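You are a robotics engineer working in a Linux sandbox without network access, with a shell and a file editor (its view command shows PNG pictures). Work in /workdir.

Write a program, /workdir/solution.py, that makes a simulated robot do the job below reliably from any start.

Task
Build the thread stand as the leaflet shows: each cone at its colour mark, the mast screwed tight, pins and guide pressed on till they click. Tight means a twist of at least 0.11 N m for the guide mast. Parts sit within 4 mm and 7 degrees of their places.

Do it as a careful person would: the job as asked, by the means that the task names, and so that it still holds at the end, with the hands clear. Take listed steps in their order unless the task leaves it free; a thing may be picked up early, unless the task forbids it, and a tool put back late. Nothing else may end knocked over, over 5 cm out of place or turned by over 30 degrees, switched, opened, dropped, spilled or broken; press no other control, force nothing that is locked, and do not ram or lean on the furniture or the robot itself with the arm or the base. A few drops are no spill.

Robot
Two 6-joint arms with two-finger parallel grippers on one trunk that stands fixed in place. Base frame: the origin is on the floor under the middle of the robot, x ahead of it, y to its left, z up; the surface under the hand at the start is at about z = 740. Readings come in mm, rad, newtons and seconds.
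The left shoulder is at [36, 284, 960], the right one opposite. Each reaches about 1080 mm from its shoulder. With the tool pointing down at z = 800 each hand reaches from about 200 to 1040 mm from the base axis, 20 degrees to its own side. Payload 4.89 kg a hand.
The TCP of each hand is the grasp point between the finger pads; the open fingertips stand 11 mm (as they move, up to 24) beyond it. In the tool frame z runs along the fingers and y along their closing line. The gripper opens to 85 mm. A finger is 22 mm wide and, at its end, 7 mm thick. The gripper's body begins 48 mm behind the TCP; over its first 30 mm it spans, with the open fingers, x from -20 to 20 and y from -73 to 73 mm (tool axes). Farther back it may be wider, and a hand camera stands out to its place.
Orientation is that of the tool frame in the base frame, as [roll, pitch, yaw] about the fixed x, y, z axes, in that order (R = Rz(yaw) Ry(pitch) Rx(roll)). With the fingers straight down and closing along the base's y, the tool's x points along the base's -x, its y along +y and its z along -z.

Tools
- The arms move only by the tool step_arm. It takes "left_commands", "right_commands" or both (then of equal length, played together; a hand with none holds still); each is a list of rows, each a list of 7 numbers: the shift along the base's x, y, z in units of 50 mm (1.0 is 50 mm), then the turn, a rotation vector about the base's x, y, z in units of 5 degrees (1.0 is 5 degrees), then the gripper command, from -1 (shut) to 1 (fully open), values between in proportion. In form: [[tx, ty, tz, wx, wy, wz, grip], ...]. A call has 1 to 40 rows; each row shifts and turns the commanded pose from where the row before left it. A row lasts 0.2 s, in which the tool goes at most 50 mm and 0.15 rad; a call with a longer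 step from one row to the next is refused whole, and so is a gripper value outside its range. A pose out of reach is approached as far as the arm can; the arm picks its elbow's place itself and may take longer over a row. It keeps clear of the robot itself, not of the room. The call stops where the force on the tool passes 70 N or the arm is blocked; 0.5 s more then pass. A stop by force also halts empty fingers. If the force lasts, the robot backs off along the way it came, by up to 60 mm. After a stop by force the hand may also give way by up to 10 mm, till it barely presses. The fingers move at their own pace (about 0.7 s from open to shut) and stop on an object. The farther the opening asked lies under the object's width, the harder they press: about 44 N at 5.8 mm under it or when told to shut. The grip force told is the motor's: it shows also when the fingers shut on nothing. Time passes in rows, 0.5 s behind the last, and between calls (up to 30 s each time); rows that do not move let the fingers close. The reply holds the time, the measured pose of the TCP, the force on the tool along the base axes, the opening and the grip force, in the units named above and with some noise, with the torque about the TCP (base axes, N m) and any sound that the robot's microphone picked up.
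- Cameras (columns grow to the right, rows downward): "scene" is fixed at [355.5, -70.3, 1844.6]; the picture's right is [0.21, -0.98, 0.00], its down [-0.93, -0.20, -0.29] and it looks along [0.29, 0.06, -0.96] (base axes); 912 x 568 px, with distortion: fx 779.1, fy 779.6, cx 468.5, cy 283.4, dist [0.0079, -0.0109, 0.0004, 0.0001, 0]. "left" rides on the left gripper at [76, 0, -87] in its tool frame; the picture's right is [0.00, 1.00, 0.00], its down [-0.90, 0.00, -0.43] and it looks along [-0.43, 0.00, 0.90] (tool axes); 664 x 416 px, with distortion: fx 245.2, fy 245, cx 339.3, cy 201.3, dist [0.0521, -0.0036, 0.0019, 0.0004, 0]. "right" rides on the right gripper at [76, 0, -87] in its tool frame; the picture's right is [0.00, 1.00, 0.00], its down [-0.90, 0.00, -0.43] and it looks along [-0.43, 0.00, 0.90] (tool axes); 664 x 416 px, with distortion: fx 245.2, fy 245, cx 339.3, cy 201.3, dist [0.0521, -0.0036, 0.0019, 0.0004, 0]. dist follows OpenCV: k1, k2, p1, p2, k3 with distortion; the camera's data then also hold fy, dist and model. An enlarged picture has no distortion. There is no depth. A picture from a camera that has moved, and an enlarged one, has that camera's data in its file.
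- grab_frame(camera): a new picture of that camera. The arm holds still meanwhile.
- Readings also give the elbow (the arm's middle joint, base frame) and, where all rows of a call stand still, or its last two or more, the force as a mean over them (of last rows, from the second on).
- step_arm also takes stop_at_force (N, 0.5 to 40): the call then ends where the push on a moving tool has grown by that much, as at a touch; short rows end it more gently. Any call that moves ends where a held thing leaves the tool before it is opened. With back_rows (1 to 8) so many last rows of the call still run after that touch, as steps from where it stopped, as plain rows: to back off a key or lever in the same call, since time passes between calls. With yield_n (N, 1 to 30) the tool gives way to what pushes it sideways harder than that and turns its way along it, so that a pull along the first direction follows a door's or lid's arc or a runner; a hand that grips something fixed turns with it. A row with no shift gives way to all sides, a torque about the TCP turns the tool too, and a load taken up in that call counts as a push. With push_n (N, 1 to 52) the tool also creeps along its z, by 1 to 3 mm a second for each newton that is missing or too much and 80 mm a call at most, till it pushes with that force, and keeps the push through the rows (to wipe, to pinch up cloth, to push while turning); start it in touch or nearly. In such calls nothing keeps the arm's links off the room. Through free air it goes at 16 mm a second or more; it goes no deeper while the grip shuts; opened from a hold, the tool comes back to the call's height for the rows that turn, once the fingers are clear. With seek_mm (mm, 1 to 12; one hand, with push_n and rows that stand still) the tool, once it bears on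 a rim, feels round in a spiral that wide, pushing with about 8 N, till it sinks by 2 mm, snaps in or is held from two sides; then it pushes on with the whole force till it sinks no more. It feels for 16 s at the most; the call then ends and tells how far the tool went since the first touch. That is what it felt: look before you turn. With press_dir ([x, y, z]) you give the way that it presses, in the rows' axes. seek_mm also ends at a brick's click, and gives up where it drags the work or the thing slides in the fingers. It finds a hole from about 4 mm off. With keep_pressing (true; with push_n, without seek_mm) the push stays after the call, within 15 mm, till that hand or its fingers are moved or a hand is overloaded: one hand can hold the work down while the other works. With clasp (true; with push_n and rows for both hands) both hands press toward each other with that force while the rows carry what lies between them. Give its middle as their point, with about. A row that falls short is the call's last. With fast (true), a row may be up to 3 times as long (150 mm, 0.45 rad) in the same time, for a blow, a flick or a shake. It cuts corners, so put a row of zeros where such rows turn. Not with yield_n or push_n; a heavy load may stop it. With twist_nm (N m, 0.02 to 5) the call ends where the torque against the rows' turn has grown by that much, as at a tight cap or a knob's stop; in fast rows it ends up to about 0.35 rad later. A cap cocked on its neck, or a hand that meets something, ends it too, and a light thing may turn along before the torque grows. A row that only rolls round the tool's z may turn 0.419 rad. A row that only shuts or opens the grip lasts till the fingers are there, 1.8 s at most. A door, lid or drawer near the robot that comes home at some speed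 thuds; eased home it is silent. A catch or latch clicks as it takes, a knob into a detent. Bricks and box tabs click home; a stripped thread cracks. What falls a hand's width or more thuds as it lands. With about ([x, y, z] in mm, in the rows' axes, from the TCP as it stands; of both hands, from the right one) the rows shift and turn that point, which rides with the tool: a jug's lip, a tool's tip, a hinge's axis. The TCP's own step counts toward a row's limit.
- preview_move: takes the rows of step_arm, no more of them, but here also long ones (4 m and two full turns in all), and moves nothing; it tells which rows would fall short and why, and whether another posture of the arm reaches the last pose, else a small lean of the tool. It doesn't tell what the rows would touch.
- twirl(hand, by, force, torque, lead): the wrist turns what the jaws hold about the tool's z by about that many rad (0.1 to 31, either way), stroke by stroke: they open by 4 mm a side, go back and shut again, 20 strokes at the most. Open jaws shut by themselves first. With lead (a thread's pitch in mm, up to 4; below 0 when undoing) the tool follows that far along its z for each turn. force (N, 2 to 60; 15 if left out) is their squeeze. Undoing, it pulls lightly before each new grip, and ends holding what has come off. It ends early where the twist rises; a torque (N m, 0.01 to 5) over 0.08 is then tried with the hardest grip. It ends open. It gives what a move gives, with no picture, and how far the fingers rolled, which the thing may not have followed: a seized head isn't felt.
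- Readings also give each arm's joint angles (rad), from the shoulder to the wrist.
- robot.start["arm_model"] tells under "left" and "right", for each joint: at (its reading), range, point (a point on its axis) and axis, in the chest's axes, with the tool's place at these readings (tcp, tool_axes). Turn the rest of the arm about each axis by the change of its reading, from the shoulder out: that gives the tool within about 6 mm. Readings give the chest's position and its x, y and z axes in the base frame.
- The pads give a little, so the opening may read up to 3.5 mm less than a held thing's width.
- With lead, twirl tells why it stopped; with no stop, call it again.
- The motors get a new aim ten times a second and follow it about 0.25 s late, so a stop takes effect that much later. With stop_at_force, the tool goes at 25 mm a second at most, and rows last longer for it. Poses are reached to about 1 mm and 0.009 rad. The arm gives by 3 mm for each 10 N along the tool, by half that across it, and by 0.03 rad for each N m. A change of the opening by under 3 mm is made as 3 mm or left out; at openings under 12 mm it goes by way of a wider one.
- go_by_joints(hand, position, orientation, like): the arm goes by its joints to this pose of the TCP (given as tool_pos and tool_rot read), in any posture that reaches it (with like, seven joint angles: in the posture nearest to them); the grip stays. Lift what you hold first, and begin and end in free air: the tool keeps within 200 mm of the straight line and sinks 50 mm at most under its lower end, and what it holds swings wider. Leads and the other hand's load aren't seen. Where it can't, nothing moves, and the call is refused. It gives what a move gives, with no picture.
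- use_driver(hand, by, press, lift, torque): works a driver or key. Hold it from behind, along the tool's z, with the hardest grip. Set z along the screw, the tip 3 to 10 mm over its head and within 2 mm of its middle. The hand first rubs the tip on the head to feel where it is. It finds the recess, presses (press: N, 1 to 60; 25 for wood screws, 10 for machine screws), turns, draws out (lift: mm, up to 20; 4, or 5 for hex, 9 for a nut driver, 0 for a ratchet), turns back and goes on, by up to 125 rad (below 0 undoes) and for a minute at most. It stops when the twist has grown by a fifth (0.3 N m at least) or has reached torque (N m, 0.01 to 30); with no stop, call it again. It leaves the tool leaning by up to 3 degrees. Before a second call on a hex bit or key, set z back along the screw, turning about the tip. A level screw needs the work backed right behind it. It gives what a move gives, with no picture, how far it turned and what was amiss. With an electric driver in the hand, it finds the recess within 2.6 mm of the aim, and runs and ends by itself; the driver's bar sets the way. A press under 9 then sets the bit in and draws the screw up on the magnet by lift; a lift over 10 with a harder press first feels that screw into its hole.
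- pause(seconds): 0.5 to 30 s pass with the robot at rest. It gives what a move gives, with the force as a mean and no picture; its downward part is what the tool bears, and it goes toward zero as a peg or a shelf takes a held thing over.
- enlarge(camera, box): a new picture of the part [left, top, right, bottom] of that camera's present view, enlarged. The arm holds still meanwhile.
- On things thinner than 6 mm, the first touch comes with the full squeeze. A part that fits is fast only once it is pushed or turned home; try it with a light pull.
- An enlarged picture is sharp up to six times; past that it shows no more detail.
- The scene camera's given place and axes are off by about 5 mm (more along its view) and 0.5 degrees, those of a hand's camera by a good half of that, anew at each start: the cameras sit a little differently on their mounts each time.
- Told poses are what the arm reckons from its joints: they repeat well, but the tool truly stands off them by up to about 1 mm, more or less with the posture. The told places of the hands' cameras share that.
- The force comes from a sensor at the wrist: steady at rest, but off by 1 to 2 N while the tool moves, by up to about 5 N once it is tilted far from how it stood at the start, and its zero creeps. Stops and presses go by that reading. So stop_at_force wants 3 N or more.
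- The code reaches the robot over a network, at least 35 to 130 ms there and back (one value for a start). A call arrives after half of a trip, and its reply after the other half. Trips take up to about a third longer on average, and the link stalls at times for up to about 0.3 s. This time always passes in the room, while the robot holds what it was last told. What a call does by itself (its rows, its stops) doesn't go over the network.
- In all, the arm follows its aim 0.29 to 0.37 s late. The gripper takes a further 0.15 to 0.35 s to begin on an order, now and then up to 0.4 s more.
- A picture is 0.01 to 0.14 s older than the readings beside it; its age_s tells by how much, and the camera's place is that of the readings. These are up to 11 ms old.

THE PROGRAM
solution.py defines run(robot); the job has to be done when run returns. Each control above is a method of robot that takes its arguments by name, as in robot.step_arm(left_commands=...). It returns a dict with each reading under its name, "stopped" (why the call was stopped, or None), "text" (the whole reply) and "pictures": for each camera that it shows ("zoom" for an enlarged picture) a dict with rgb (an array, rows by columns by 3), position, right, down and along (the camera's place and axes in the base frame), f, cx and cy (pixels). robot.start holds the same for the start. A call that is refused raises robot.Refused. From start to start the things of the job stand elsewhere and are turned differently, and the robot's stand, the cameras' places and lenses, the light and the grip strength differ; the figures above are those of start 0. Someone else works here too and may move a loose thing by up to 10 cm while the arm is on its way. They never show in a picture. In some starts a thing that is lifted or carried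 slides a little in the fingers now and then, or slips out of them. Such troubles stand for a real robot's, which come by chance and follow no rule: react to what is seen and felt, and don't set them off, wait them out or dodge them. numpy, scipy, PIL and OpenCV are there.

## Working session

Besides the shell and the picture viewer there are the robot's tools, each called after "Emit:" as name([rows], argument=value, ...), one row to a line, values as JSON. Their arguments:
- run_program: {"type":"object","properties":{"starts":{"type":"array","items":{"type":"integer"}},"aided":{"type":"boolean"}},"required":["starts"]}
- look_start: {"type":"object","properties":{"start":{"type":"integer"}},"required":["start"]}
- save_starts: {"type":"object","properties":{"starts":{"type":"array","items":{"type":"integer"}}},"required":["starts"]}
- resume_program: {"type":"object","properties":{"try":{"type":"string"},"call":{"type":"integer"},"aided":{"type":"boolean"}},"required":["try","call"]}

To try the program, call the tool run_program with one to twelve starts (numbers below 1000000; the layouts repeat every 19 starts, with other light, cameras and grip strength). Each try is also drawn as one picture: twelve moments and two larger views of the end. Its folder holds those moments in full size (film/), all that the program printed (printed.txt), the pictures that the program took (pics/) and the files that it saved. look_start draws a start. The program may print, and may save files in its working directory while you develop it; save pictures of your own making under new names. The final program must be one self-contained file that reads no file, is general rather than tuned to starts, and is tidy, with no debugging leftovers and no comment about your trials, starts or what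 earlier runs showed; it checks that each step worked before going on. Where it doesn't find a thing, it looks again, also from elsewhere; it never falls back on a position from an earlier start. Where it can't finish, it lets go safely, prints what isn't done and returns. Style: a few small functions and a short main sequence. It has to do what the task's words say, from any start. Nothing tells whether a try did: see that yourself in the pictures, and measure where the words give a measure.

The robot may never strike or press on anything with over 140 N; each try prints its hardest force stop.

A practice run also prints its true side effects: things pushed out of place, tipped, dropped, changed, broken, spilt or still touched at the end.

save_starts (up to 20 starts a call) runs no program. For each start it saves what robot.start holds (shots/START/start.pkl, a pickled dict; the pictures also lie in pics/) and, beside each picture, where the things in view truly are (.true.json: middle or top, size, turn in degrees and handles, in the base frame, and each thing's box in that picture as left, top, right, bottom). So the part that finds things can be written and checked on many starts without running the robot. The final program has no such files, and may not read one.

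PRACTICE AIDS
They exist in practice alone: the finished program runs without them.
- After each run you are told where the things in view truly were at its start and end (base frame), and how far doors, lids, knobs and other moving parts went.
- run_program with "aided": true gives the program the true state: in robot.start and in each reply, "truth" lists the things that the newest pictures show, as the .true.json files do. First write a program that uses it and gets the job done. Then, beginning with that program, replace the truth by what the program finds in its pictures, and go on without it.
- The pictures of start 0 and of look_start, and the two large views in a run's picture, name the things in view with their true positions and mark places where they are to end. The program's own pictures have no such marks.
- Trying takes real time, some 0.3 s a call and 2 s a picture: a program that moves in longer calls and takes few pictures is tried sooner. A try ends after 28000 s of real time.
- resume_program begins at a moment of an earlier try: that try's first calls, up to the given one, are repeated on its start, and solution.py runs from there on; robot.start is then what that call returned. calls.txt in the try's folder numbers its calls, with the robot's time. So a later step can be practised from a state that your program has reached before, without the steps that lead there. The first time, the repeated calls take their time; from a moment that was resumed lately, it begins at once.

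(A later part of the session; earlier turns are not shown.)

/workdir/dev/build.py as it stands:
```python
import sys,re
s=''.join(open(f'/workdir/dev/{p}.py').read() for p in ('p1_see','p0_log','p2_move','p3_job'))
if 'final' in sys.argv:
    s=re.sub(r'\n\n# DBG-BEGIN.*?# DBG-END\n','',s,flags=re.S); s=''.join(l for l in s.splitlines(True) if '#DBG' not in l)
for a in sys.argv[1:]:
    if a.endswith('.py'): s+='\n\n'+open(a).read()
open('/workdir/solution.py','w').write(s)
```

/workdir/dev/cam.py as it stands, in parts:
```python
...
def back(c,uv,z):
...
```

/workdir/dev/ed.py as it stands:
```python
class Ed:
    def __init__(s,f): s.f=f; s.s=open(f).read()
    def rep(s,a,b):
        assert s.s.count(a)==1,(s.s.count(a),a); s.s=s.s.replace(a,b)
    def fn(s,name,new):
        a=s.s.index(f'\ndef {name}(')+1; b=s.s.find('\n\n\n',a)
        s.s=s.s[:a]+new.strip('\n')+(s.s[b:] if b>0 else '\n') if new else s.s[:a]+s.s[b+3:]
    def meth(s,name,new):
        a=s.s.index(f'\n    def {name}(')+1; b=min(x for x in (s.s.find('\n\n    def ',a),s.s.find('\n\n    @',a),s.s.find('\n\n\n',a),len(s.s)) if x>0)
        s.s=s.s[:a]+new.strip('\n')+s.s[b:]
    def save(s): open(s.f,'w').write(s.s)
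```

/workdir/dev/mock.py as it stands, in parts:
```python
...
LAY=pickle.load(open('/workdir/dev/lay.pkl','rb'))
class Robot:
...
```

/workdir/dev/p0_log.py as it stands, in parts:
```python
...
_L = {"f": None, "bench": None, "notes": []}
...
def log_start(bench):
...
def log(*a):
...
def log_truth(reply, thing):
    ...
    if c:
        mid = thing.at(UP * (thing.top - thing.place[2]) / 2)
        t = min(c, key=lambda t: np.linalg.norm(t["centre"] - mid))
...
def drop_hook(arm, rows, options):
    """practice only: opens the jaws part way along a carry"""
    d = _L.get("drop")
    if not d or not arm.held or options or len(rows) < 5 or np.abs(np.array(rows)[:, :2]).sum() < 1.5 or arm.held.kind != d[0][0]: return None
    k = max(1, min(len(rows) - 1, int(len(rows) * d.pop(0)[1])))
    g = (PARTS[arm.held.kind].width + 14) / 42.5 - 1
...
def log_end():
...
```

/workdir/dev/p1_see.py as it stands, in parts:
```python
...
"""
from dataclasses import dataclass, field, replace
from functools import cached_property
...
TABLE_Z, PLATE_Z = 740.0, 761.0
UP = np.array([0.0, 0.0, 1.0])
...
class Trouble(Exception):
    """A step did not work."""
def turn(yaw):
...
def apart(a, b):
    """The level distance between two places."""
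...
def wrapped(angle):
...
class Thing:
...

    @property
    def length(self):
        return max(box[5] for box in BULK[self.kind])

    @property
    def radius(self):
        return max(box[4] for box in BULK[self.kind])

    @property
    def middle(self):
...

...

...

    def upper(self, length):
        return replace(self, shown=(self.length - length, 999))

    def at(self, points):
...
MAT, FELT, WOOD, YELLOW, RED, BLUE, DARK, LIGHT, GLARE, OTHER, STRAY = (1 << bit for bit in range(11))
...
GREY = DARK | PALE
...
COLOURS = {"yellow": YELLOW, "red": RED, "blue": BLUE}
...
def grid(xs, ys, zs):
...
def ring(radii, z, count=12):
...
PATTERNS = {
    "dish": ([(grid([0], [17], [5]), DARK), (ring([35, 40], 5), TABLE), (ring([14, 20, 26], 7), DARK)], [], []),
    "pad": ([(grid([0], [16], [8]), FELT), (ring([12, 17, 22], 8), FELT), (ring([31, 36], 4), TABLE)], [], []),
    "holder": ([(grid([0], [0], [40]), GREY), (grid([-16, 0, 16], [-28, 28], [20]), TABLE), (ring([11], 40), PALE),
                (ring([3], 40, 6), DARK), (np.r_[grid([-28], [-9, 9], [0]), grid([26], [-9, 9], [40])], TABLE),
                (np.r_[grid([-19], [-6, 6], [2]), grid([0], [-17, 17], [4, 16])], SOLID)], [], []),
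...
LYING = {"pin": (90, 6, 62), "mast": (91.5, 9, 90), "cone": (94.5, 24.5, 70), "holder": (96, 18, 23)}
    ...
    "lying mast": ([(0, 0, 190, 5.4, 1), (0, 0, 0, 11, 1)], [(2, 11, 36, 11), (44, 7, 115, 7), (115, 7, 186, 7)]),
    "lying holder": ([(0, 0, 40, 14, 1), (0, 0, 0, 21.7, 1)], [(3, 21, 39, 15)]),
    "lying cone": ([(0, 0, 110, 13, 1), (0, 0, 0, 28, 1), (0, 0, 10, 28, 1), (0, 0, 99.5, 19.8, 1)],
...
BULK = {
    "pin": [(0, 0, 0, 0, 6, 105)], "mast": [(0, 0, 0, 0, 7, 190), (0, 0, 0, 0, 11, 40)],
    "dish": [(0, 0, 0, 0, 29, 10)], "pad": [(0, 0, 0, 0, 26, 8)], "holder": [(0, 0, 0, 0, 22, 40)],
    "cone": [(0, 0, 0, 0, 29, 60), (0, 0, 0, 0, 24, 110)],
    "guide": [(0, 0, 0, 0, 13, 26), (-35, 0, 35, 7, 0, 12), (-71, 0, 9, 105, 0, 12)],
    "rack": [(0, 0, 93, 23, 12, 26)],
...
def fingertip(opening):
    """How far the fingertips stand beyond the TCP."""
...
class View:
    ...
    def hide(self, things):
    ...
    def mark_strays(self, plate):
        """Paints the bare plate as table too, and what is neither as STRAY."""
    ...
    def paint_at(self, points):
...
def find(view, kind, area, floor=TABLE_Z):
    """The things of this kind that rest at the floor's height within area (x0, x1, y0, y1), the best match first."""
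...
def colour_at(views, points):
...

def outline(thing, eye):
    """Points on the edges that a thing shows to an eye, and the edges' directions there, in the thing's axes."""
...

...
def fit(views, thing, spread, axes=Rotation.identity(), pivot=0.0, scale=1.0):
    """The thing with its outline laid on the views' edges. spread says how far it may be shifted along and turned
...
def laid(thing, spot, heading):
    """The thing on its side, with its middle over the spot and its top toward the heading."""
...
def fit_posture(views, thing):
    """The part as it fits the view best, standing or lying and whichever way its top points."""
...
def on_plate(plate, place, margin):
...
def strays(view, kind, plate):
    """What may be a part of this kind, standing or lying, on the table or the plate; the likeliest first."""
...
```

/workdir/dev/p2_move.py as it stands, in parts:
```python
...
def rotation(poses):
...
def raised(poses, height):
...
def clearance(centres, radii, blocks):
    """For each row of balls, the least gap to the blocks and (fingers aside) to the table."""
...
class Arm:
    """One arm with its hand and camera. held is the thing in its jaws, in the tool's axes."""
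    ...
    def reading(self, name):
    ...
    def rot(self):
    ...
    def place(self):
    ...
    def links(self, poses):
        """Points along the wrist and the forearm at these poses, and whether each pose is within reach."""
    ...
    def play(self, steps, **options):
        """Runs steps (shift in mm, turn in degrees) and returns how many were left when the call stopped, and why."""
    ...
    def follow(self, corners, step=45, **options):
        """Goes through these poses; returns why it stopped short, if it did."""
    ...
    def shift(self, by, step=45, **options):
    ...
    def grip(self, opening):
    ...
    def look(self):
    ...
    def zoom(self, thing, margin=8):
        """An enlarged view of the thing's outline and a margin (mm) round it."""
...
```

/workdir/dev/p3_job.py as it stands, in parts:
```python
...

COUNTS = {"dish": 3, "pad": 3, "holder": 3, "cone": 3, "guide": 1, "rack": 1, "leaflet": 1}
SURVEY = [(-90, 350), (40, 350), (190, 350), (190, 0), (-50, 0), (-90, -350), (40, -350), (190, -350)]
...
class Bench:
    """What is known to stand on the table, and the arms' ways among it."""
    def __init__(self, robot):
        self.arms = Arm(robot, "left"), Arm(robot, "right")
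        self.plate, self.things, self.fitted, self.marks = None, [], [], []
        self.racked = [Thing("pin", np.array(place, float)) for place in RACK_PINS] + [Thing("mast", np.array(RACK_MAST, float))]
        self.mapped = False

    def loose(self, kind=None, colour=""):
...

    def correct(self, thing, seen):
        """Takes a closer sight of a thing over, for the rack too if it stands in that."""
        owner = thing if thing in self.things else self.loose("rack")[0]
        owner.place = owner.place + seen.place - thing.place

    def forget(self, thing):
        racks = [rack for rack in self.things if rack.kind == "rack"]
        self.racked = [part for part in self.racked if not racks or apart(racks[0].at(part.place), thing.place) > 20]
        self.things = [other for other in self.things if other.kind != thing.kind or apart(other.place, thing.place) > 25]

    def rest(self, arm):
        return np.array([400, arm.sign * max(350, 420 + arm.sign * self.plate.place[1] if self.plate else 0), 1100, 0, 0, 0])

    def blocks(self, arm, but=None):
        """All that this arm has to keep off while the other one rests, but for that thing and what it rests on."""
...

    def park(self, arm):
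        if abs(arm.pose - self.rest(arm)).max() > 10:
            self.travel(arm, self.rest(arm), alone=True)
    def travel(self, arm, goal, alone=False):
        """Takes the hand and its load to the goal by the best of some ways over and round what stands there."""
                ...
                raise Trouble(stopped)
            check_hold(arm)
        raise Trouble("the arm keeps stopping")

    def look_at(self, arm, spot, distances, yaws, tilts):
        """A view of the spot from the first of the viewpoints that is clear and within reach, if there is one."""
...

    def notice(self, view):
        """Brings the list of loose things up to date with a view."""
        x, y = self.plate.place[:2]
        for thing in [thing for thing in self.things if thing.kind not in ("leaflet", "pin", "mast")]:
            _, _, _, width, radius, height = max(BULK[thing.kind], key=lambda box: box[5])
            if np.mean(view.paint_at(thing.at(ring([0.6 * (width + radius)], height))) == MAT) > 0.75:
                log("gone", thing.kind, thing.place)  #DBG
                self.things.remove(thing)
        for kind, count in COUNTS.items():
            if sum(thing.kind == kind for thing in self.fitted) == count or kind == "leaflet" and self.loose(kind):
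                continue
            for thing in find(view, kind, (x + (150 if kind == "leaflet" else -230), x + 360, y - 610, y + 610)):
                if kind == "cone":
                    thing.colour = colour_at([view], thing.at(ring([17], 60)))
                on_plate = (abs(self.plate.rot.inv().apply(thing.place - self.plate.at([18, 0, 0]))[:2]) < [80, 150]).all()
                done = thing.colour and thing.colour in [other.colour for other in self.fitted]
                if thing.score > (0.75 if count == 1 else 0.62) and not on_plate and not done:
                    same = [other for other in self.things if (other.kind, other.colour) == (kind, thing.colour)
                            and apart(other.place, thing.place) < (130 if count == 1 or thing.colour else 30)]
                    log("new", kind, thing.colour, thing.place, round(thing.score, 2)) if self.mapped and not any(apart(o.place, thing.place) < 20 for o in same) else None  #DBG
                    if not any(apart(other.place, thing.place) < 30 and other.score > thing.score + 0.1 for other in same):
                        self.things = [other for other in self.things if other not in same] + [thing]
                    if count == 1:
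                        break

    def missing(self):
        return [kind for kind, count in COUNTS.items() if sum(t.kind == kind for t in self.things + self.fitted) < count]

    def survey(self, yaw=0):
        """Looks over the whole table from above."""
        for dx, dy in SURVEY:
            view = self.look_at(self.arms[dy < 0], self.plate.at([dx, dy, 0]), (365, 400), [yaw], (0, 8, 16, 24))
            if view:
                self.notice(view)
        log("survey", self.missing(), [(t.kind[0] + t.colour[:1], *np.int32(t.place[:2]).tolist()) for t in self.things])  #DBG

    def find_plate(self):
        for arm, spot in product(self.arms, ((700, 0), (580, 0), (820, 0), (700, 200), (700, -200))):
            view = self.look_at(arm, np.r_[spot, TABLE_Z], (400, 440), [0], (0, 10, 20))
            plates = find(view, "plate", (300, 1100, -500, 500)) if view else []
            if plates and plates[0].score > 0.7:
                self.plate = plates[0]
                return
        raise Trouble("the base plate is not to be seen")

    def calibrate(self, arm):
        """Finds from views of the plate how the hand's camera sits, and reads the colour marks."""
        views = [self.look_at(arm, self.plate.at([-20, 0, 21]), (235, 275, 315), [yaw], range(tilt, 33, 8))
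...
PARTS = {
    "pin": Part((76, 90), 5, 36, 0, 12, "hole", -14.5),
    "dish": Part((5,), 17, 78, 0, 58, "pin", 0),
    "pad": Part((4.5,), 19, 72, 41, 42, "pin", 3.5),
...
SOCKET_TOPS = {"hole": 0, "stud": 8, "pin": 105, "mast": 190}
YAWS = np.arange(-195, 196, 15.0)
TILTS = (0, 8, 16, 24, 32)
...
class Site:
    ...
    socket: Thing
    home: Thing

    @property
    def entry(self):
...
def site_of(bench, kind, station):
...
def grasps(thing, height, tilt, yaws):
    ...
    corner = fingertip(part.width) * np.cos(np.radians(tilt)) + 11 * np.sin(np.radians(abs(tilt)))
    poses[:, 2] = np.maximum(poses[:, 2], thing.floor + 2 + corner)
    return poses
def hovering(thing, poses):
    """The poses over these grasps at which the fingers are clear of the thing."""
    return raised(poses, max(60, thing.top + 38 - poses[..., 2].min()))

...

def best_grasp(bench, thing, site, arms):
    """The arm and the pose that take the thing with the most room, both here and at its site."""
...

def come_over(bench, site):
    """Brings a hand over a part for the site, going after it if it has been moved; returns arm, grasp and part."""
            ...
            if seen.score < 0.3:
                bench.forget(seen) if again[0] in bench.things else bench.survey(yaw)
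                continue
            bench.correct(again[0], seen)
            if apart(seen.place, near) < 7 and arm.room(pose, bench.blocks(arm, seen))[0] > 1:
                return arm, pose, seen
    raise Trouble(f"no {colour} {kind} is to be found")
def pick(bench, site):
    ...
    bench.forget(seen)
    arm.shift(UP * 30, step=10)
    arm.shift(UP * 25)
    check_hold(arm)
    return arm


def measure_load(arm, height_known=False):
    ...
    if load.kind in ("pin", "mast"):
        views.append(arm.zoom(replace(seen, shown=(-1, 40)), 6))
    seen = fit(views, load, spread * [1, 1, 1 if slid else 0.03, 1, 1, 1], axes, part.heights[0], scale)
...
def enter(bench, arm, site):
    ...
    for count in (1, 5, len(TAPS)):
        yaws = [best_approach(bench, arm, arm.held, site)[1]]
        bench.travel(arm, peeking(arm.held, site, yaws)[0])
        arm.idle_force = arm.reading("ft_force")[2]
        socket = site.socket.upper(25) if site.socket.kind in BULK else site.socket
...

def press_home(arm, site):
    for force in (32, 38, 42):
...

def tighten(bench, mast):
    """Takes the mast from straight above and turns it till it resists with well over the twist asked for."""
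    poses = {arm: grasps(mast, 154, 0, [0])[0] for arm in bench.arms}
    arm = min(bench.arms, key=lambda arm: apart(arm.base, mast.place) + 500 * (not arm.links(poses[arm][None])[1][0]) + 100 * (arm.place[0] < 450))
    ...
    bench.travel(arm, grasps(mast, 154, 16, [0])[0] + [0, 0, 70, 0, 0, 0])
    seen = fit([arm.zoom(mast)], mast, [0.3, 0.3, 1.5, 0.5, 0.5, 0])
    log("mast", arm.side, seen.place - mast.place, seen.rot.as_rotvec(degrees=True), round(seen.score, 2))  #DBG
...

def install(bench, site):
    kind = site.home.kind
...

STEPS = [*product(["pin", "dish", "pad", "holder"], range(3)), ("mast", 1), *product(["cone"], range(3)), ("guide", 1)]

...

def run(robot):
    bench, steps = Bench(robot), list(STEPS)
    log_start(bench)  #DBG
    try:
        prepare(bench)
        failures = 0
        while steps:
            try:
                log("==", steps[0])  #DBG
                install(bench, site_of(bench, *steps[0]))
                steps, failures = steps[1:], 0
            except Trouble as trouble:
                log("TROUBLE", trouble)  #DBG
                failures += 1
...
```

View /workdir/view/m.png

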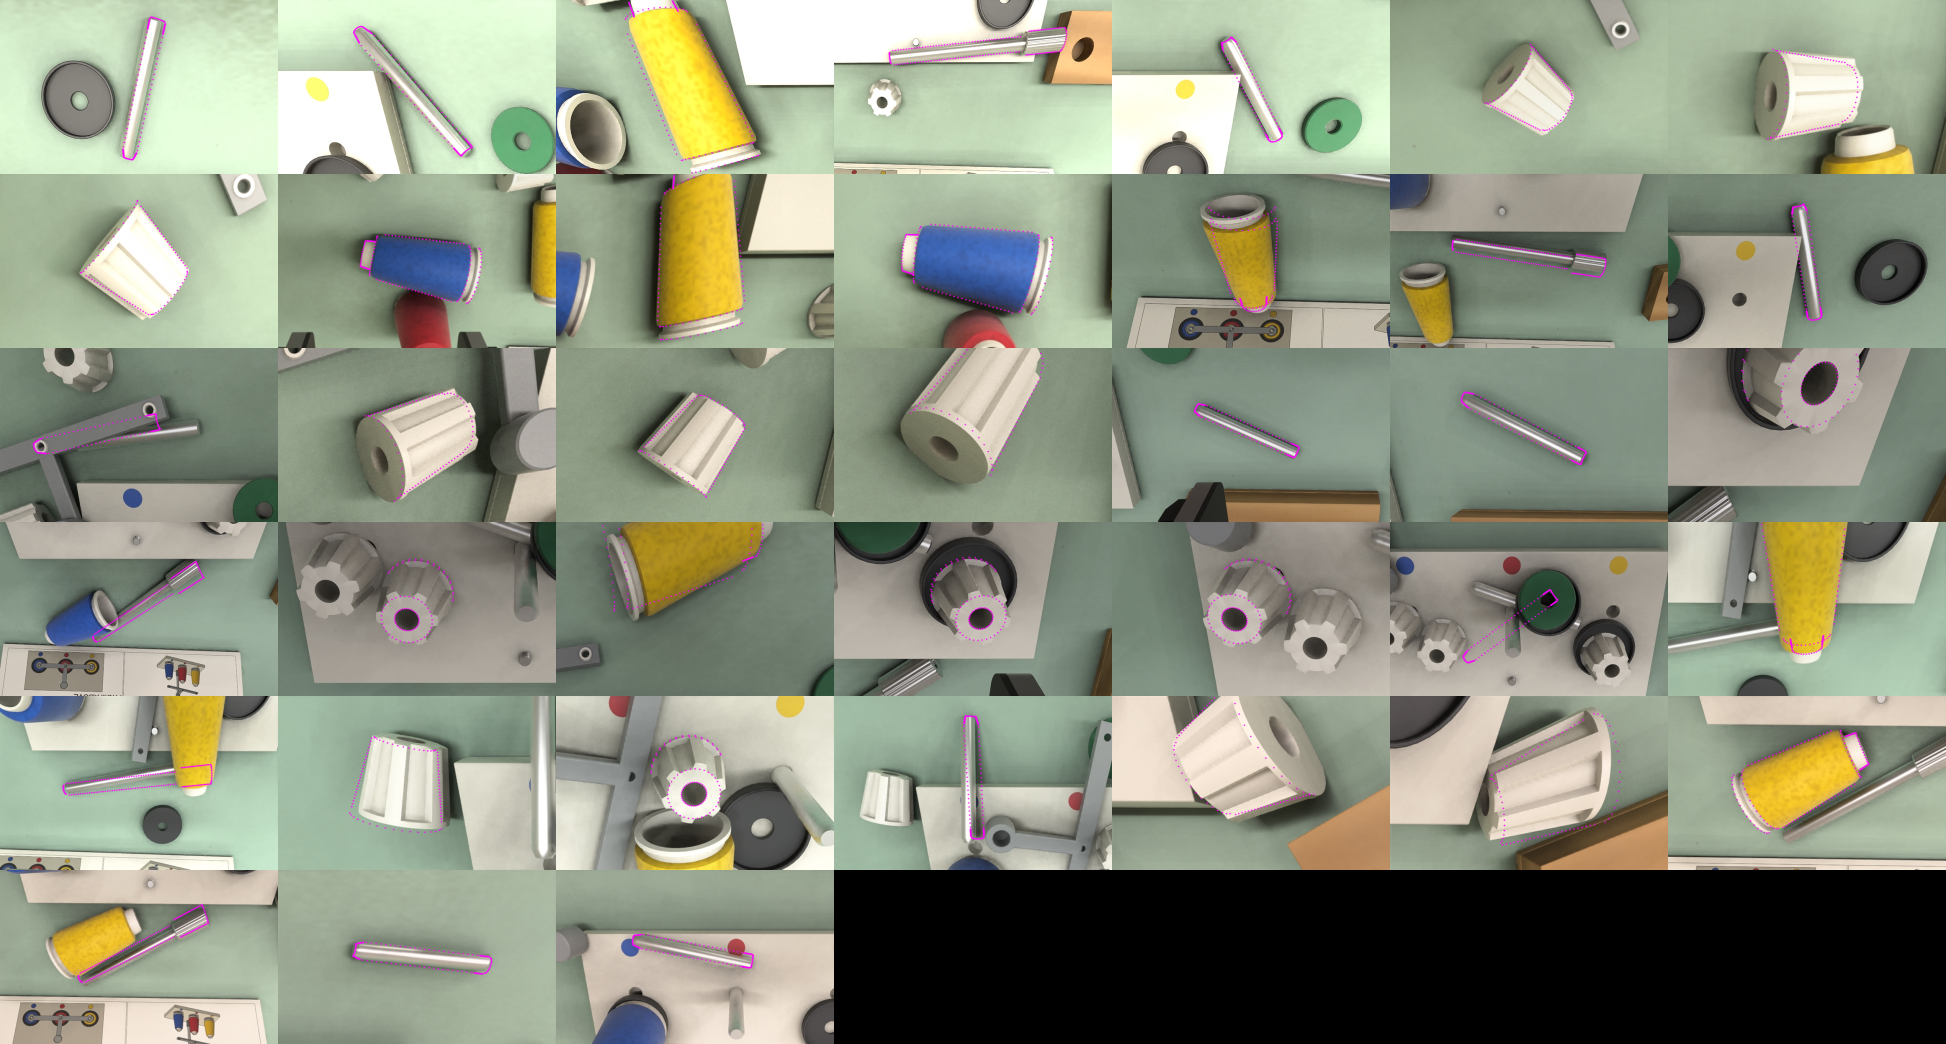

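```bash
cd /workdir/dev && python3 - <<'E'
from ed import Ed
e=Ed('p1_see.py')
e.rep('[(0, 0, 40, 14, 1), (0, 0, 0, 21.7, 1)], [(3, 21, 39, 15)])','[(0, 0, 40, 15, 1), (0, 0, 0, 21.7, 1)], [(3, 21, 39, 15.5)])')
e.rep('''    def upper(self, length):''','''    @property
    def astray(self):
        return self.lying or self.floor == PLATE_Z

    def lower(self, length):
        return replace(self, shown=(-1, length))

    def upper(self, length):''')
e.save()

e=Ed('p3_job.py')
e.rep('COUNTS = {"dish": 3, "pad": 3, "holder": 3, "cone": 3, "guide": 1, "rack": 1, "leaflet": 1}','COUNTS = {"pin": 3, "mast": 1, "dish": 3, "pad": 3, "holder": 3, "cone": 3, "guide": 1, "rack": 1, "leaflet": 1}')
e.rep("self.plate, self.things, self.fitted, self.marks = None, [], [], []","self.plate, self.marks, self.things, self.fitted, self.mistaken = None, [], [], [], []")
e.meth('correct','''    def correct(self, thing, seen):
        """Takes a closer sight of a thing over, for the rack too if it stands in that."""
        if thing in self.things:
            thing.place, thing.rot = seen.place, seen.rot
        else:
            self.loose("rack")[0].place += seen.place - thing.place

    def rule_out(self, thing):
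        """Drops a thing that a closer look has not borne out, unless it is its rack that has been moved."""
        if thing not in self.things:
            self.survey()
        elif thing.astray:
            self.mistaken.append(thing)
        self.forget(thing)''')
e.meth('notice','''    def notice(self, view):
        """Brings the list of the things that stand on the table up to date with a view."""
        x, y = self.plate.place[:2]
        view.hide([thing for thing in self.things if thing.astray])
        for thing in [thing for thing in self.things if thing.kind not in ("leaflet", "pin", "mast")]:
            _, _, _, width, radius, height = max(BULK[thing.kind], key=lambda box: box[5])
            if np.mean(view.paint_at(thing.at(ring([0.6 * (width + radius)], height))) == MAT) > 0.75:
                log("gone", thing.kind, thing.place)  #DBG
                self.things.remove(thing)
        for kind, count in COUNTS.items():
            done = [thing.colour for thing in self.fitted if thing.kind == kind]
            if kind not in PATTERNS or len(done) == count or kind == "leaflet" and self.loose(kind):
                continue
            found = find(view, kind, (x + (150 if kind == "leaflet" else -230), x + 360, y - 610, y + 610))
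            found = [thing for thing in found if not on_plate(self.plate, thing.place, 8)]
            for thing in found[:1 if count == 1 else None]:
                thing.colour = colour_of(view, thing)
                if thing.score > (0.75 if count == 1 else 0.62) and not (thing.colour and thing.colour in done):
                    self.enlist(thing)

    def enlist(self, thing):
        """Lists a thing in place of what it has to be the same as, unless that has been seen there more clearly."""
        reach = 130 if COUNTS[thing.kind] == 1 or thing.colour else 30
        same = [other for other in self.things
                if (other.kind, other.colour) == (thing.kind, thing.colour) and apart(other.place, thing.place) < reach]
        log("new", thing.kind, thing.colour, thing.place, round(thing.score, 2)) if self.mapped and not any(apart(o.place, thing.place) < 20 for o in same) else None  #DBG
        if not any(apart(other.place, thing.place) < 30 and other.score > thing.score + 0.1 for other in same):
            self.things = [other for other in self.things if other not in same] + [thing]''')
e.meth('missing','''    def missing(self):
        kinds = [thing.kind for thing in self.loose() + self.fitted]
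        return [kind for kind, count in COUNTS.items() if kinds.count(kind) < count]

    def overviews(self, spots, yaw):
        """Yields the arm and its view from high over each of the spots."""
        for dx, dy in spots:
            arm = self.arms[dy < 0]
            arm.jaws = 85
            view = self.look_at(arm, self.plate.at([dx, dy, 0]), (365, 400), [yaw], (0, 8, 16, 24))
            if view:
                yield arm, view''')
e.meth('survey','''    def survey(self, yaw=0):
        for _, view in self.overviews(SURVEY, yaw):
            self.notice(view)
        log("survey", self.missing(), [(t.kind[0] + t.colour[:1], *np.int32(t.place[:2]).tolist()) for t in self.things])  #DBG

    def search(self, kind, yaw):
        """Looks over the table for a part that has been dropped or moved, beginning where it was last seen."""
        spots, found = sorted(SURVEY, key=lambda spot: apart(self.plate.at([*spot, 0]), self.last_seen)), []
        for arm, view in self.overviews(spots, yaw):
            view.mark_strays(self.plate)
            view.hide(self.loose() + self.fitted + self.mistaken)
            for thing in strays(view, kind, self.plate)[:3]:
                found.append(fit_posture([arm.zoom(thing, 25)], thing))
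                found[-1].colour = colour_of(view, found[-1])
                log("stray", kind, thing.middle, round(thing.score, 2), "->", found[-1].lying, found[-1].middle, round(found[-1].yaw), round(found[-1].score, 2))  #DBG
            if any(thing.score > 0.55 for thing in found):
                break
        if any(thing.score > 0.35 for thing in found):
            self.enlist(max(found, key=lambda thing: thing.score))''')
e.rep("        self.mapped = False\n","        self.mapped, self.last_seen = False, np.array([700, 0])\n")
e.rep("            check_hold(arm)\n        raise Trouble(\"the arm keeps","            self.last_seen = arm.place\n            check_hold(arm)\n        raise Trouble(\"the arm keeps")
e.rep('''    @property
    def release(self):''','''    @property
    def top(self):
        return max(self.entry[2], self.home.top)

    @property
    def release(self):''')
e.rep("    home: Thing\n","    home: Thing\n    clicked: bool = False\n")
e.rep("poses[:, 2] = np.maximum(poses[:, 2], thing.floor + 2 + corner)","poses[:, 2] = np.maximum(poses[:, 2], thing.floor + (1 if thing.lying else 2) + corner)")
e.rep("return raised(poses, max(60, thing.top","return raised(poses, max(90 if thing.lying else 60, thing.top")
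e.fn('best_grasp','''def holds(thing):
    """Yields the ways to take a thing: how high on it, the hand's tilt and yaws, and a cost."""
    if thing.lying:
        lean, _, height = LYING[thing.kind]
        for tilt in (45, 35, 55) if thing.floor == TABLE_Z else ():  # the hand's tilt once the thing is stood up
            yield height, tilt - lean, thing.yaw + np.array([-360, 0, 360]), 0.3 * abs(tilt - 45)
        for off, tilt in product((0, -0.25, 0.25), (0, 16)):
            yield height + off * thing.length, tilt, thing.yaw + np.arange(-360, 361, 180), 25 + 30 * abs(off)
        return
    heights, swings = PARTS[thing.kind].heights, np.add.outer([-360, 0, 360], [-20, -10, 0, 10, 20]).ravel()
    for height, tilt in product(heights, TILTS):
        yield height, tilt, thing.yaw + swings if thing.kind == "guide" else YAWS, 0.25 * tilt + 0.3 * (height - heights[0])


def best_grasp(bench, thing, site):
    """The arm, pose and height on the thing that take it with the most room, both here and at its site."""
    options = []
    for arm, (height, tilt, yaws, cost) in product(bench.arms, holds(thing)):
        cost += 3 * bench.resting(arm)
        if options and 40 - cost < max(option[0] for option in options):
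            continue
        poses = grasps(thing, height, tilt, yaws)
        room = arm.room(poses, bench.blocks(arm, thing), PARTS[thing.kind].wide)
        merits = np.where(arm.links(raised(hovering(thing, poses), 4))[1] & (room > 2), np.minimum(room, 20), -200)
        merits -= 0.015 * abs(yaws) + 0.015 * abs(yaws - arm.pose[3])
        merits -= 0.2 * abs(wrapped(yaws - thing.yaw)) * (thing.kind == "guide")
        for best in np.argsort(-merits)[:5 if thing.kind == "guide" else 1]:
            to_tool = rotation(poses[best]).inv()
            held = Thing(thing.kind, to_tool.apply(thing.place - poses[best, :3]), to_tool * thing.rot)
            onward = 20 if thing.lying else best_approach(bench, arm, held, site)[0]
            options.append((merits[best] + onward - cost, arm, poses[best], height))
    merit, *choice = max(options, key=lambda option: option[0])
    log("grasp", thing.kind, choice[0].side, choice[1], round(merit))  #DBG
    if merit < -150:
        raise Trouble(f"no arm can get at the {thing.kind}")
    return choice''')
e.rep('''    def park(self, arm):
        if abs(arm.pose - self.rest(arm)).max() > 10:''','''    def resting(self, arm):
        return abs(arm.pose - self.rest(arm)).max() < 10

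    def park(self, arm):
        if not self.resting(arm):''')
e.fn('come_over','''def inspect(arm, thing):
    """The thing as a close look shows it; one that lies is also looked at at both ends, to tell them apart."""
    views = [arm.zoom(thing, 18)]
    if not thing.lying:
        return fit(views, thing, [5, 5, 0, 0, 0, 2.5 * (thing.kind == "guide")])
    seen = fit_posture(views, thing)
    return fit_posture(views + [arm.zoom(end, 10) for end in (seen.lower(12), seen.upper(12))], seen)


def choose(bench, site, near):
    """The loose part to take next: one that has gone astray, else the next in the rack, else a plain one near by."""
    things = bench.loose(site.home.kind, site.home.colour)
    return min(things, default=None, key=lambda thing: (
        not thing.astray, thing not in bench.things, thing in bench.things and apart(thing.place, near) - 300 * thing.score))


def come_over(bench, site):
    """Brings a hand over a part for the site, going after it if it has been moved; returns arm, grasp and part."""
    kind, near = site.home.kind, bench.plate.place
    for yaw in (0, 35, -35, 0, 35, -35):
        if kind in bench.missing() or not choose(bench, site, near):
            bench.search(kind, yaw)
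        thing = choose(bench, site, near)
        if not thing:
            continue
        arm, pose, height = best_grasp(bench, thing, site)
        arm.jaws = PARTS[kind].wide
        bench.travel(arm, hovering(thing, pose))
        bench.notice(arm.look())
        bench.last_seen, near, heading = thing.middle, thing.place, thing.yaw
        for thing in [other for other in bench.loose(kind, site.home.colour) if apart(other.place, near) < 15][:1]:
            seen = inspect(arm, thing)
            swing = wrapped(seen.yaw - heading) * (kind == "guide" or seen.lying)
            log("seen", seen.place, seen.place - near, round(swing, 1), round(seen.score, 2))  #DBG
            if seen.score < 0.3:
                bench.rule_out(thing)
                continue
            same = seen.lying == thing.lying and apart(seen.place, near) < 7 and abs(swing) < 15
            bench.correct(thing, seen)
            pose = grasps(seen, height, pose[4], [pose[3] + swing])[0]
            if same and arm.room(pose, bench.blocks(arm, seen))[0] > 1:
                return arm, pose, seen
    raise Trouble(f"no {site.home.colour} {kind} is to be found")''')
e.rep('''    bench.forget(seen)
    arm.shift(UP * 30, step=10)
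    arm.shift(UP * 25)
    check_hold(arm)
    return arm''','''    arm.shift(UP * 30, step=10)
    arm.shift(UP * 25)
    check_hold(arm)
    bench.forget(seen)
    return arm''')
e.rep("views.append(arm.zoom(replace(seen, shown=(-1, 40)), 6))","views.append(arm.zoom(seen.lower(40), 6))")
e.rep('''        yaws = [best_approach(bench, arm, arm.held, site)[1]]
        bench.travel(arm, peeking(arm.held, site, yaws)[0])
''','''        merit, *yaws = best_approach(bench, arm, arm.held, site)
        if merit < -50:
            raise Trouble(f"the {arm.held.kind} has to be taken another way")
        bench.travel(arm, peeking(arm.held, site, yaws)[0])
        bench.last_seen = arm.place
''')
e.fn('press_home','''def press(arm, force):
    """Presses straight down and eases off again; returns whether something clicked."""
    arm.play(np.zeros((8, 6)), push_n=force, press_dir=[0, 0, -1])
    log("press", arm.place, arm.reply.get("heard"), arm.reading("ft_force"))  #DBG
    clicked = "snap" in str(arm.reply.get("heard"))
    ease(arm)
    return clicked


def press_top(arm, site):
    """Presses a pin or the guide home with the shut fingertips."""
    start, opening = arm.pose, arm.jaws
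    arm.grip(0)
    arm.idle_force = arm.reading("ft_force")[2]
    tip = arm.rot.apply([min(start[4], 9), 0, fingertip(0)])
    aim_at = np.r_[site.home.place[:2], site.top] - tip
    arm.shift(aim_at + UP * 16 - arm.place, step=10, stop_at_force=6)
    arm.shift(UP * -22, step=2, stop_at_force=6)
    log("top", arm.place - aim_at, arm.push)  #DBG
    site.clicked = press(arm, 48) or abs(arm.place[2] - aim_at[2]) < 1.5
    log("top", arm.place - aim_at, site.clicked)  #DBG
    arm.follow([raised(arm.pose, 15), start])
    arm.grip(opening)
    if not site.clicked:
        raise Trouble(f"the {site.home.kind} does not click home")''')
e.fn('sight','''def visit(bench, site, yaw):
    """Brings an empty hand over the site, with about this yaw, and returns its arm."""
    poses = np.array([[*site.home.place[:2], site.top + 45, yaw + off, tilt, 0]
                      for off in (0, -30, 30, -60, 60) for tilt in TILTS[1:]])
    for arm in sorted(bench.arms, key=bench.resting):
        clear = poses[arm.room(poses, bench.blocks(arm), 70) > 10]
        if len(clear):
            arm.jaws = 70
            bench.travel(arm, clear[0])
            return arm
    raise Trouble(f"no arm gets over the {site.home.kind}")


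def sight(arm, site):
    """The part as the hand's camera sees it at or near its home, or None if it does not show there."""
    home, kind = site.home, site.home.kind
    home, lean = (home.upper(80), 1.2) if kind == "pin" else (home, 0)
    rise = 5 if kind == "mast" or kind in CLICKING and not site.clicked else 2
    seen = fit([arm.zoom(home, 14)], home, [1.5, 1.5, rise, lean, lean, 2 * (kind == "guide")])
    points, colours = {"pad": (ring([12, 20], 8), FELT), "holder": (ring([14, 17], 2), GREY),
                       "cone": (ring([17], 99), COLOURS.get(home.colour))}.get(kind, (None, None))
    share = np.mean(arm.look().paint_at(seen.at(points)) & colours > 0) if colours else 1
    log("CONFIRM", kind, seen.place - site.home.place, (seen.rot * site.home.rot.inv()).as_rotvec(degrees=True), round(seen.score, 2), round(share, 2))  #DBG
    return seen if seen.score > (0.27 if colours else 0.37) and share > 0.45 else None''')
e.rep('YAWS = np.arange(-195','CLICKING = ("pin", "guide")\nYAWS = np.arange(-195')
a=e.s.index('def install(bench, site):'); b=e.s.index('STEPS = [')
e.s=e.s[:a]+'''def put_on(bench, arm, site):
    """Takes the held part to its site and leaves it there. If it leaves the jaws sooner, it may be there too."""
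    try:
        enter(bench, arm, site)
        if site.home.kind in CLICKING:
            site.clicked = press(arm, _L.get("press", 32))
        elif site.home.kind == "mast":
            catch_thread(arm)
        else:
            slide_down(arm, site)
        let_go(arm, site.top)
    finally:
        if not arm.held:
            bench.fitted.append(site.home)


def secure(bench, arm, site):
    """Makes the part fast if it is on its socket, and checks how it sits."""
    kind, seen = site.home.kind, sight(arm, site)
    if not seen:
        arm = visit(bench, site, -40 if arm.pose[3] > 0 else 40)
        seen = sight(arm, site)
    if not seen:
        bench.fitted.remove(site.home)
        raise Trouble(f"the {kind} is not at its place")
    if kind == "mast":
        seen = sight(tighten(bench, seen), site)
    elif kind in CLICKING and not site.clicked:
        press_top(arm, site)
        seen = sight(arm, site)
    if not seen or np.linalg.norm(seen.middle - site.home.middle) > 4 or (seen.rot * site.home.rot.inv()).magnitude() > 0.12:
        raise Trouble(f"the {kind} does not sit right")


def set_down(bench, arm):
    """Stands the held thing on a free spot of the table or, if it is not held for that, lays it handily there."""
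    arm.shift(UP * np.clip(900 - arm.load.place[2], 0, 120), step=10, stop_at_force=15)
    load, spots = arm.load, bench.plate.at(grid(range(-170, 151, 32), range(-512, 513, 32), [0]))
    lying = arm.held.rot.apply(UP)[2] > -0.5
    if lying:
        rest = laid(load, np.zeros(3), 110 * arm.sign)
        height, tilt, yaws, _ = next(holds(rest))
        held = replace(arm.held, rot=arm.held.rot * rest.rot.inv())
        poses = [carrying(held, rest.place, [wrapped(arm.pose[3] + rest.yaw - load.yaw)]), grasps(rest, height, tilt, yaws[1:2])]
    else:
        poses = [carrying(arm.held, np.zeros(3), [0])]
    room = np.min([arm.room(pose + np.c_[spots, 0 * spots], bench.blocks(arm), PARTS[load.kind].wide, loaded=pose is poses[0])
                   for pose in poses], 0)
    spot = spots[np.argmax(10 * np.minimum(room, 35) - np.linalg.norm(spots - load.middle, axis=1))]
    bench.travel(arm, raised(poses[0][0] + [*spot, 0, 0, 0], 25))
    put_down(bench, arm, 35)


def put_down(bench, arm, depth):
    """Lowers the held thing till it touches, and leaves it there."""
    arm.idle_force = arm.reading("ft_force")[2]
    arm.shift(UP * -depth, step=2, stop_at_force=4)
    ease(arm)
    load = arm.load
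    log("set", load.kind, load.place, load.rot.apply(UP), arm.pose)  #DBG
    let_go(arm, load.top)
    spot = np.r_[load.middle[:2], TABLE_Z]
    bench.things.append(laid(load, spot, load.yaw) if load.lying else replace(load, place=spot, rot=turn(load.yaw)))
    bench.last_seen = spot


def clear_hands(bench, opening):
    """Empties the hands and raises them."""
    for arm in bench.arms:
        if arm.held:
            set_down(bench, arm)
        elif arm.place[2] < 940:
            arm.grip(max(arm.jaws, opening))
            arm.shift(UP * (950 - arm.place[2]), step=25)


def install(bench, site):
    """Fits one part. After a mishap it goes on from what it then finds."""
    last = None
    for attempt in range(10):
        try:
            if attempt:
                clear_hands(bench, PARTS[site.home.kind].wide)
            if site.home in bench.fitted:
                arm = visit(bench, site, 30 * (attempt % 3 - 1))
            else:
                arm = pick(bench, site)
                if arm.load.lying:
                    continue
                put_on(bench, arm, site)
            return secure(bench, arm, site)
        except Trouble as trouble:
            log("TROUBLE", trouble)  #DBG
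            last = trouble
    raise last or Trouble(f"the {site.home.kind} cannot be stood up")


def retire(bench):
    """Lets go of what a hand still holds, and takes the arms back."""
    for arm in bench.arms:
        with suppress(Trouble):
            if arm.held:
                set_down(bench, arm)
        if arm.held:
            put_down(bench, arm, min(arm.load.place[2] - TABLE_Z + 5, 78))
        with suppress(Trouble):
            bench.park(arm)


'''+e.s[b:]
e.fn('run','''def run(robot):
    bench, steps = Bench(robot), list(STEPS)
    log_start(bench)  #DBG
    try:
        prepare(bench)
        while steps:
            log("==", steps[0])  #DBG
            install(bench, site_of(bench, *steps[0]))
            steps.pop(0)
    except (Trouble, robot.Refused) as trouble:
        print(f"Stopped: {trouble}. Not done: " + ", ".join(kind for kind, _ in steps))
    retire(bench)
    log_end()  #DBG''')
e.rep('seen = fit([arm.zoom(mast)], mast, [0.3, 0.3, 1.5, 0.5, 0.5, 0])','seen = fit([arm.zoom(mast)], mast, [0.3, 0.3, 1.5, 0.5, 0.5, 0])')
e.rep("seen = sight(tighten(bench, seen), site)","seen = sight(tighten(bench, replace(site.home, place=site.home.place + UP * 4)), site)")
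e.save()
e=Ed('p1_see.py')
e.rep("from dataclasses import","from contextlib import suppress\nfrom dataclasses import")
e.rep('''def outline(thing, eye):''','''def colour_of(view, thing):
    return colour_at([view], thing.at(ring([17], 60))) if thing.kind == "cone" else ""


def outline(thing, eye):''')
e.save()
E
cat mock.py; grep -h "CONFIRM" ../runs/015_start*/log.txt | python3 -c "
import sys,re,numpy as np
D={}
for l in sys.stdin:
    k=l.split()[2]; v=[float(x) for x in re.findall(r'-?\d+\.\d+',l)][1:]; D.setdefault(k,[]).append(v)
for k,v in D.items():
    v=np.array(v); print(k,len(v),v.min(0),v.max(0))
"
```

```text
import sys,pickle,numpy as np,copy,time; sys.path.insert(0,'/workdir'); sys.path.insert(0,'/workdir/dev')
import solution as S, data
from scipy.spatial.transform import Rotation as Rot
LAY=pickle.load(open('/workdir/dev/lay.pkl','rb'))
class Robot:
    class Refused(Exception): pass
    def __init__(s,n):
        s.start=pickle.load(open(f'/workdir/shots/{n}/start.pkl','rb')); s.r={k:v for k,v in s.start.items() if k!='pictures'}; s.r['stopped']=None; s.yaw={'left':0,'right':0}; s.calls=0
    def step_arm(s,**k):
        s.calls+=1
        for h,sg in (('left',1),('right',-1)):
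            rows=k.get(h+'_commands')
            if not rows: continue
            assert len(rows)<=40
            p=np.array(s.r[h+'_tool_pos']); R=Rot.from_euler('xyz',s.r[h+'_tool_rot'])
            for r in rows:
                r=np.array(r); assert np.linalg.norm(r[:3])<=1 and np.linalg.norm(r[3:6])*5<=8.59 and abs(r[6])<=1,r
                p=p+r[:3]*50; R=Rot.from_rotvec(r[3:6]*5,degrees=True)*R; s.yaw[h]+=r[5]*5
                s.r['time_s']+=max(.2,np.linalg.norm(r[:3])*2*('stop_at_force' in k))
            s.r['time_s']+=.6
            s.r={**s.r,h+'_tool_pos':p,h+'_tool_rot':R.as_euler('xyz'),h+'_joint angles':[0]*6+[np.radians(s.yaw[h])*sg],'stopped':None}
        return s.r
    def twirl(s,**k): return {**s.r,'stopped':'twist'}
def go(n):
    def notice(b,v):
        if not getattr(b,'once',0): b.once=1; b.things=[S.Thing(k,p,S.turn(y),1,c) for k,p,y,c in LAY[n]]
    S.Bench.notice=notice; S.Arm.look=lambda s:1; S.sight=lambda a,s:s.home; S.Arm.zoom=lambda s,*a,**k:1
    S.find=lambda *a:[S.Thing('plate',np.array([*data.MID[n],740.]))]
    S.fit=lambda v,t,*a:S.Thing(t.kind,t.place.copy(),t.rot,1.,t.colour); S.check_hold=lambda a:None; S.is_fast=lambda a:True
    def cal(v,p): S.log('calibviews',len(v)); return np.zeros(9),0
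    S.calibrate=cal; S.colour_at=lambda v,P:['yellow','red','blue'][int(round(1-(P[0][1]-data.MID[n][1])/95))]
    r=Robot(n); t=time.process_time(); S.run(r); L=open('log.txt').read().split('\n')
    print(n,'sim',round(r.r['time_s']),'calls',r.calls,'cpu',round(time.process_time()-t),[l.split()[-1] for l in L if 'calibv' in l],' '.join(f"{l.split()[2][:3]}{l.split()[3][0].upper()}{l.split('[')[1].split()[4].split('.')[0]}:{l.split()[-1]}" for l in L if ' grasp' in l))
    print('   ',[l[7:] for l in L if ' way [' in l and int(l.split()[-1])<6 or ' mast ' in l and 'grasp' not in l and 'CONF' not in l])
for n in map(int,sys.argv[1:]): go(n)
pin 35 [-1.4  -0.1  -0.9  -0.3  -0.7  -0.    0.58] [ 2.7   0.9   0.5   0.8   1.   -0.    0.82]
dish 33 [-1.3  -0.7  -0.4   0.    0.    0.    0.58] [1.6  1.1  0.6  0.   0.   0.   0.73]
pad 32 [-2.6  -0.9   0.3   0.    0.    0.    0.41  0.79] [0.4  1.5  6.   0.   0.   0.   0.58 0.88]
holder 30 [-0.8  -0.9  -1.2   0.    0.    0.    0.39  0.67] [1.1  1.3  0.6  0.   0.   0.   0.5  0.92]
mast 10 [-0.  -0.6 -3.   0.   0.   0.   0.5] [2.7  1.2  0.8  0.   0.   0.   0.66]
cone 30 [-2.7  -1.5  -0.9   0.    0.    0.    0.65  0.67] [0.3  2.   2.   0.   0.   0.   0.76 0.75]
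guide 10 [-1.   -0.7  -1.1   0.    0.   -0.5   0.77] [ 0.1   1.   -0.3   0.    0.    0.3   0.86]
```

```bash
cd /workdir/dev && python3 - <<'E'
from ed import Ed
e=Ed('p3_job.py')
e.s=e.s.replace('site.clicked','site.fast').replace('    clicked: bool = False','    fast: bool = False  # clicked home or screwed tight')
e.rep('rise = 5 if kind == "mast" or kind in CLICKING and not site.fast else 2','rise = 5 if kind in ("pin", "mast", "guide") and not site.fast else 1.5')
e.rep('''    if kind == "mast":
        seen = sight(tighten(bench, replace(site.home, place=site.home.place + UP * 4)), site)
    elif kind in CLICKING and not site.fast:
        press_top(arm, site)
        seen = sight(arm, site)
    if not seen or np.linalg.norm(seen.middle - site.home.middle) > 4 or (seen.rot * site.home.rot.inv()).magnitude() > 0.12:
''','''    if kind in ("pin", "mast", "guide") and not site.fast:
        arm = tighten(bench, site) if kind == "mast" else press_top(arm, site)
        site.fast = True
        seen = sight(arm, site)
    if not seen or abs(seen.middle - site.home.middle).max() > 3.8 or (seen.rot * site.home.rot.inv()).magnitude() > 0.12:
''')
e.rep('''    site.fast = press(arm, 48) or abs(arm.place[2] - aim_at[2]) < 1.5
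    log("top", arm.place - aim_at, site.fast)  #DBG''','''    home = press(arm, 48) or abs(arm.place[2] - aim_at[2]) < 1.5
    log("top", arm.place - aim_at, home)  #DBG''')
e.rep('''    if not site.fast:
        raise Trouble(f"the {site.home.kind} does not click home")''','''    if not home:
        raise Trouble(f"the {site.home.kind} does not click home")
    return arm''')
e.rep('''def tighten(bench, mast):
    """Takes the mast from straight above and turns it till it resists with well over the twist asked for."""
''','''def tighten(bench, site):
    """Takes the mast from straight above and turns it till it resists with well over the twist asked for."""
    mast = replace(site.home, place=site.home.place + UP * 4)
''')
e.rep('CLICKING = ("pin", "guide")\n','')
e.rep('if site.home.kind in CLICKING:','if site.home.kind in ("pin", "guide"):')
e.rep('''            self.enlist(max(found, key=lambda thing: thing.score))''','''            self.enlist(max(found, key=lambda thing: thing.score))
        else:
            self.mistaken = []''')
e.rep('''        bench.fitted.remove(site.home)
''','''        bench.fitted.remove(site.home)
        site.fast = False
''')
e.save()
e=Ed('p0_log.py')
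e.rep('''    k = max(1, min(len(rows) - 1, int(len(rows) * d.pop(0)[1])))''','''    if sum(t.kind == d[0][0] for t in _L["bench"].fitted) < d[0][2]: return None
    k = max(1, min(len(rows) - 1, int(len(rows) * d.pop(0)[1])))''')
e.rep('''    d = _L.get("drop")
''','''    d = _L.get("drop")
    while d and sum(t.kind == d[0][0] for t in _L["bench"].fitted) >= COUNTS[d[0][0]]: d.pop(0)
''')
e.rep('''        mid = thing.at(UP * (thing.top - thing.place[2]) / 2)''','''        mid = thing.middle''')
e.save()
E
cat > x3.py <<'E'
_run = run
def run(robot):
    rg = np.random.default_rng(int(abs(robot.start["left_tool_pos"][0]) * 10))
    odds = dict(pin=.6, dish=.35, pad=.3, holder=.6, mast=.6, cone=.7, guide=.5)
    _L["drop"] = [(k, rg.uniform(0.2, 0.95), int(rg.integers(COUNTS[k]))) for k, p in odds.items() if rg.random() < p]
    if rg.random() < .35: _L["press"] = 10
    print([d[0] for d in _L["drop"]], _L.get("press"))
    _run(robot)
E
sed -i "s/S.is_fast=lambda a:True/S.is_fast=lambda a:True; S.press=lambda a,f:True/" mock.py
python3 build.py && python3 mock.py 0 12 2>&1 | tail -12 | cut -c1-400
```

```text
0 sim 409 calls 230 cpu 3 ['4', '4'] pinL0:39 pinL0:38 pinL16:33 disL0:40 disL0:39 disL0:39 padL0:40 padL0:40 padL0:40 holR0:37 holR0:40 holR0:40 masR8:38 conR0:39 conR0:39 conR0:38 guiR0:40
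    ['mast right [0.00 0.00 0.00] [0.00 0.00 0.00] 1.0']

12 sim 421 calls 231 cpu 3 ['4', '4'] pinL0:39 pinL0:38 pinL24:33 disL0:39 disL0:39 disL0:39 padL0:40 padL0:40 padL0:40 holL0:40 holR24:31 holR8:34 masL8:35 conL32:31 conR16:32 conR8:37 guiR32:31
    ['mast left [0.00 0.00 0.00] [0.00 0.00 0.00] 1.0']
```

```bash
cd /workdir/dev && cat > t22.py <<'E'
import sys; args=sys.argv[1:]; sys.argv=sys.argv[:1]
from mock import *
from multiprocessing import Pool
import os,collections
def trial(seed):
    os.makedirs(f'/tmp/mk{os.getpid()}',exist_ok=True); os.chdir(f'/tmp/mk{os.getpid()}')
    rg=np.random.default_rng(seed); n=int(rg.integers(19)); kind=['pin','holder','mast','cone'][seed%4]
    S.Bench.notice=lambda b,v:None; S.Arm.look=lambda s:1; S.sight=lambda a,s:s.home; S.Arm.zoom=lambda s,*a,**k:1
    S.fit=lambda v,t,*a:S.replace(t,place=t.place.copy(),score=1.); S.check_hold=lambda a:None; S.is_fast=lambda a:True; S.press=lambda a,f:True
    S.inspect=lambda a,t:S.replace(t,score=1.)
    r=Robot(n); b=S.Bench(r); S.log_start(b); b.plate=S.Thing('plate',np.array([*data.MID[n],740.])); b.mapped=True; b.marks=['yellow','red','blue']
    b.things=[S.Thing(k,p,S.turn(y),1,c) for k,p,y,c in LAY[n]]
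    i=S.STEPS.index((kind,1))
    for k,st in S.STEPS[:i+1]:
        site=S.site_of(b,k,st); t=b.loose(k,site.home.colour)[0]; b.forget(t)
        if (k,st)!=(kind,1): b.fitted.append(site.home)
    for _ in range(999):
        p=b.plate.at([rg.normal(20,110),rg.normal(0,170),0]); p[2]=761 if S.on_plate(b.plate,p,0) else 740
        t=S.laid(S.Thing(kind,p,colour=site.home.colour),p,rg.uniform(-180,180))
        c=t.at(S.grid([0],[0],np.linspace(t.radius*.7,t.length-t.radius*.7,9))); c[:,2]=p[2]+12
        if abs(p[0]-b.plate.place[0])<200 and S.clearance(c[None],np.full(9,min(9.9,t.radius)),b.blocks(b.arms[0],t if 0 else None)[:] if p[2]==740 else [x for x in b.blocks(b.arms[0]) if x[6]!=761])[0]>max(0,t.radius-10): break
    b.things.append(t); res='ok'
    try: S.install(b,site)
    except S.Trouble as e: res=str(e)
    L=open('log.txt').read().split('\n')
    return kind,res,tuple(l.split('[')[1].split()[4].split('.')[0] for l in L if ' grasp' in l),n,(p-b.plate.place).round().tolist(),round(t.yaw),[l[15:] for l in L if 'TROUBLE' in l][:1],seed
R=Pool(4).map(trial,range(int(args[0])))
print(collections.Counter((r[0],r[1],len(r[2])) for r in R))
for r in [r for r in R if r[1]!='ok' or len(r[2])>3 or r[6]][:25]: print(r[0],r[1][:20],r[2][:4],*r[3:])
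E
OMP_NUM_THREADS=1 python3 t22.py 240 2>&1 | tail -30 | cut -c1-600
```

```text
multiprocessing.pool.RemoteTraceback: 
"""
Traceback (most recent call last):
  File "/workdir/dev/t22.py", line 12, in trial
    b.things=[S.Thing(k,p,S.turn(y),1,c) for k,p,y,c in LAY[n]]
                                                        ~~~^^^
KeyError: 17
"""

The above exception was the direct cause of the following exception:

Traceback (most recent call last):
  File "/workdir/dev/t22.py", line 27, in <module>
    R=Pool(4).map(trial,range(int(args[0])))
KeyError: 17
```

```bash
cd /workdir/dev && sed -i 's/n=int(rg.integers(19))/n=int(rg.choice(list(LAY)))/' t22.py && OMP_NUM_THREADS=1 python3 t22.py 240 2>&1 | tail -30 | cut -c1-600
```

```text
multiprocessing.pool.RemoteTraceback: 
"""
Traceback (most recent call last):
  File "/workdir/dev/t22.py", line 15, in trial
    site=S.site_of(b,k,st); t=b.loose(k,site.home.colour)[0]; b.forget(t)
                              ~~~~~~~~~~~~~~~~~~~~~~~~~~~^^^
IndexError: list index out of range
"""

The above exception was the direct cause of the following exception:

Traceback (most recent call last):
  File "/workdir/dev/t22.py", line 27, in <module>
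    R=Pool(4).map(trial,range(int(args[0])))
IndexError: list index out of range
```

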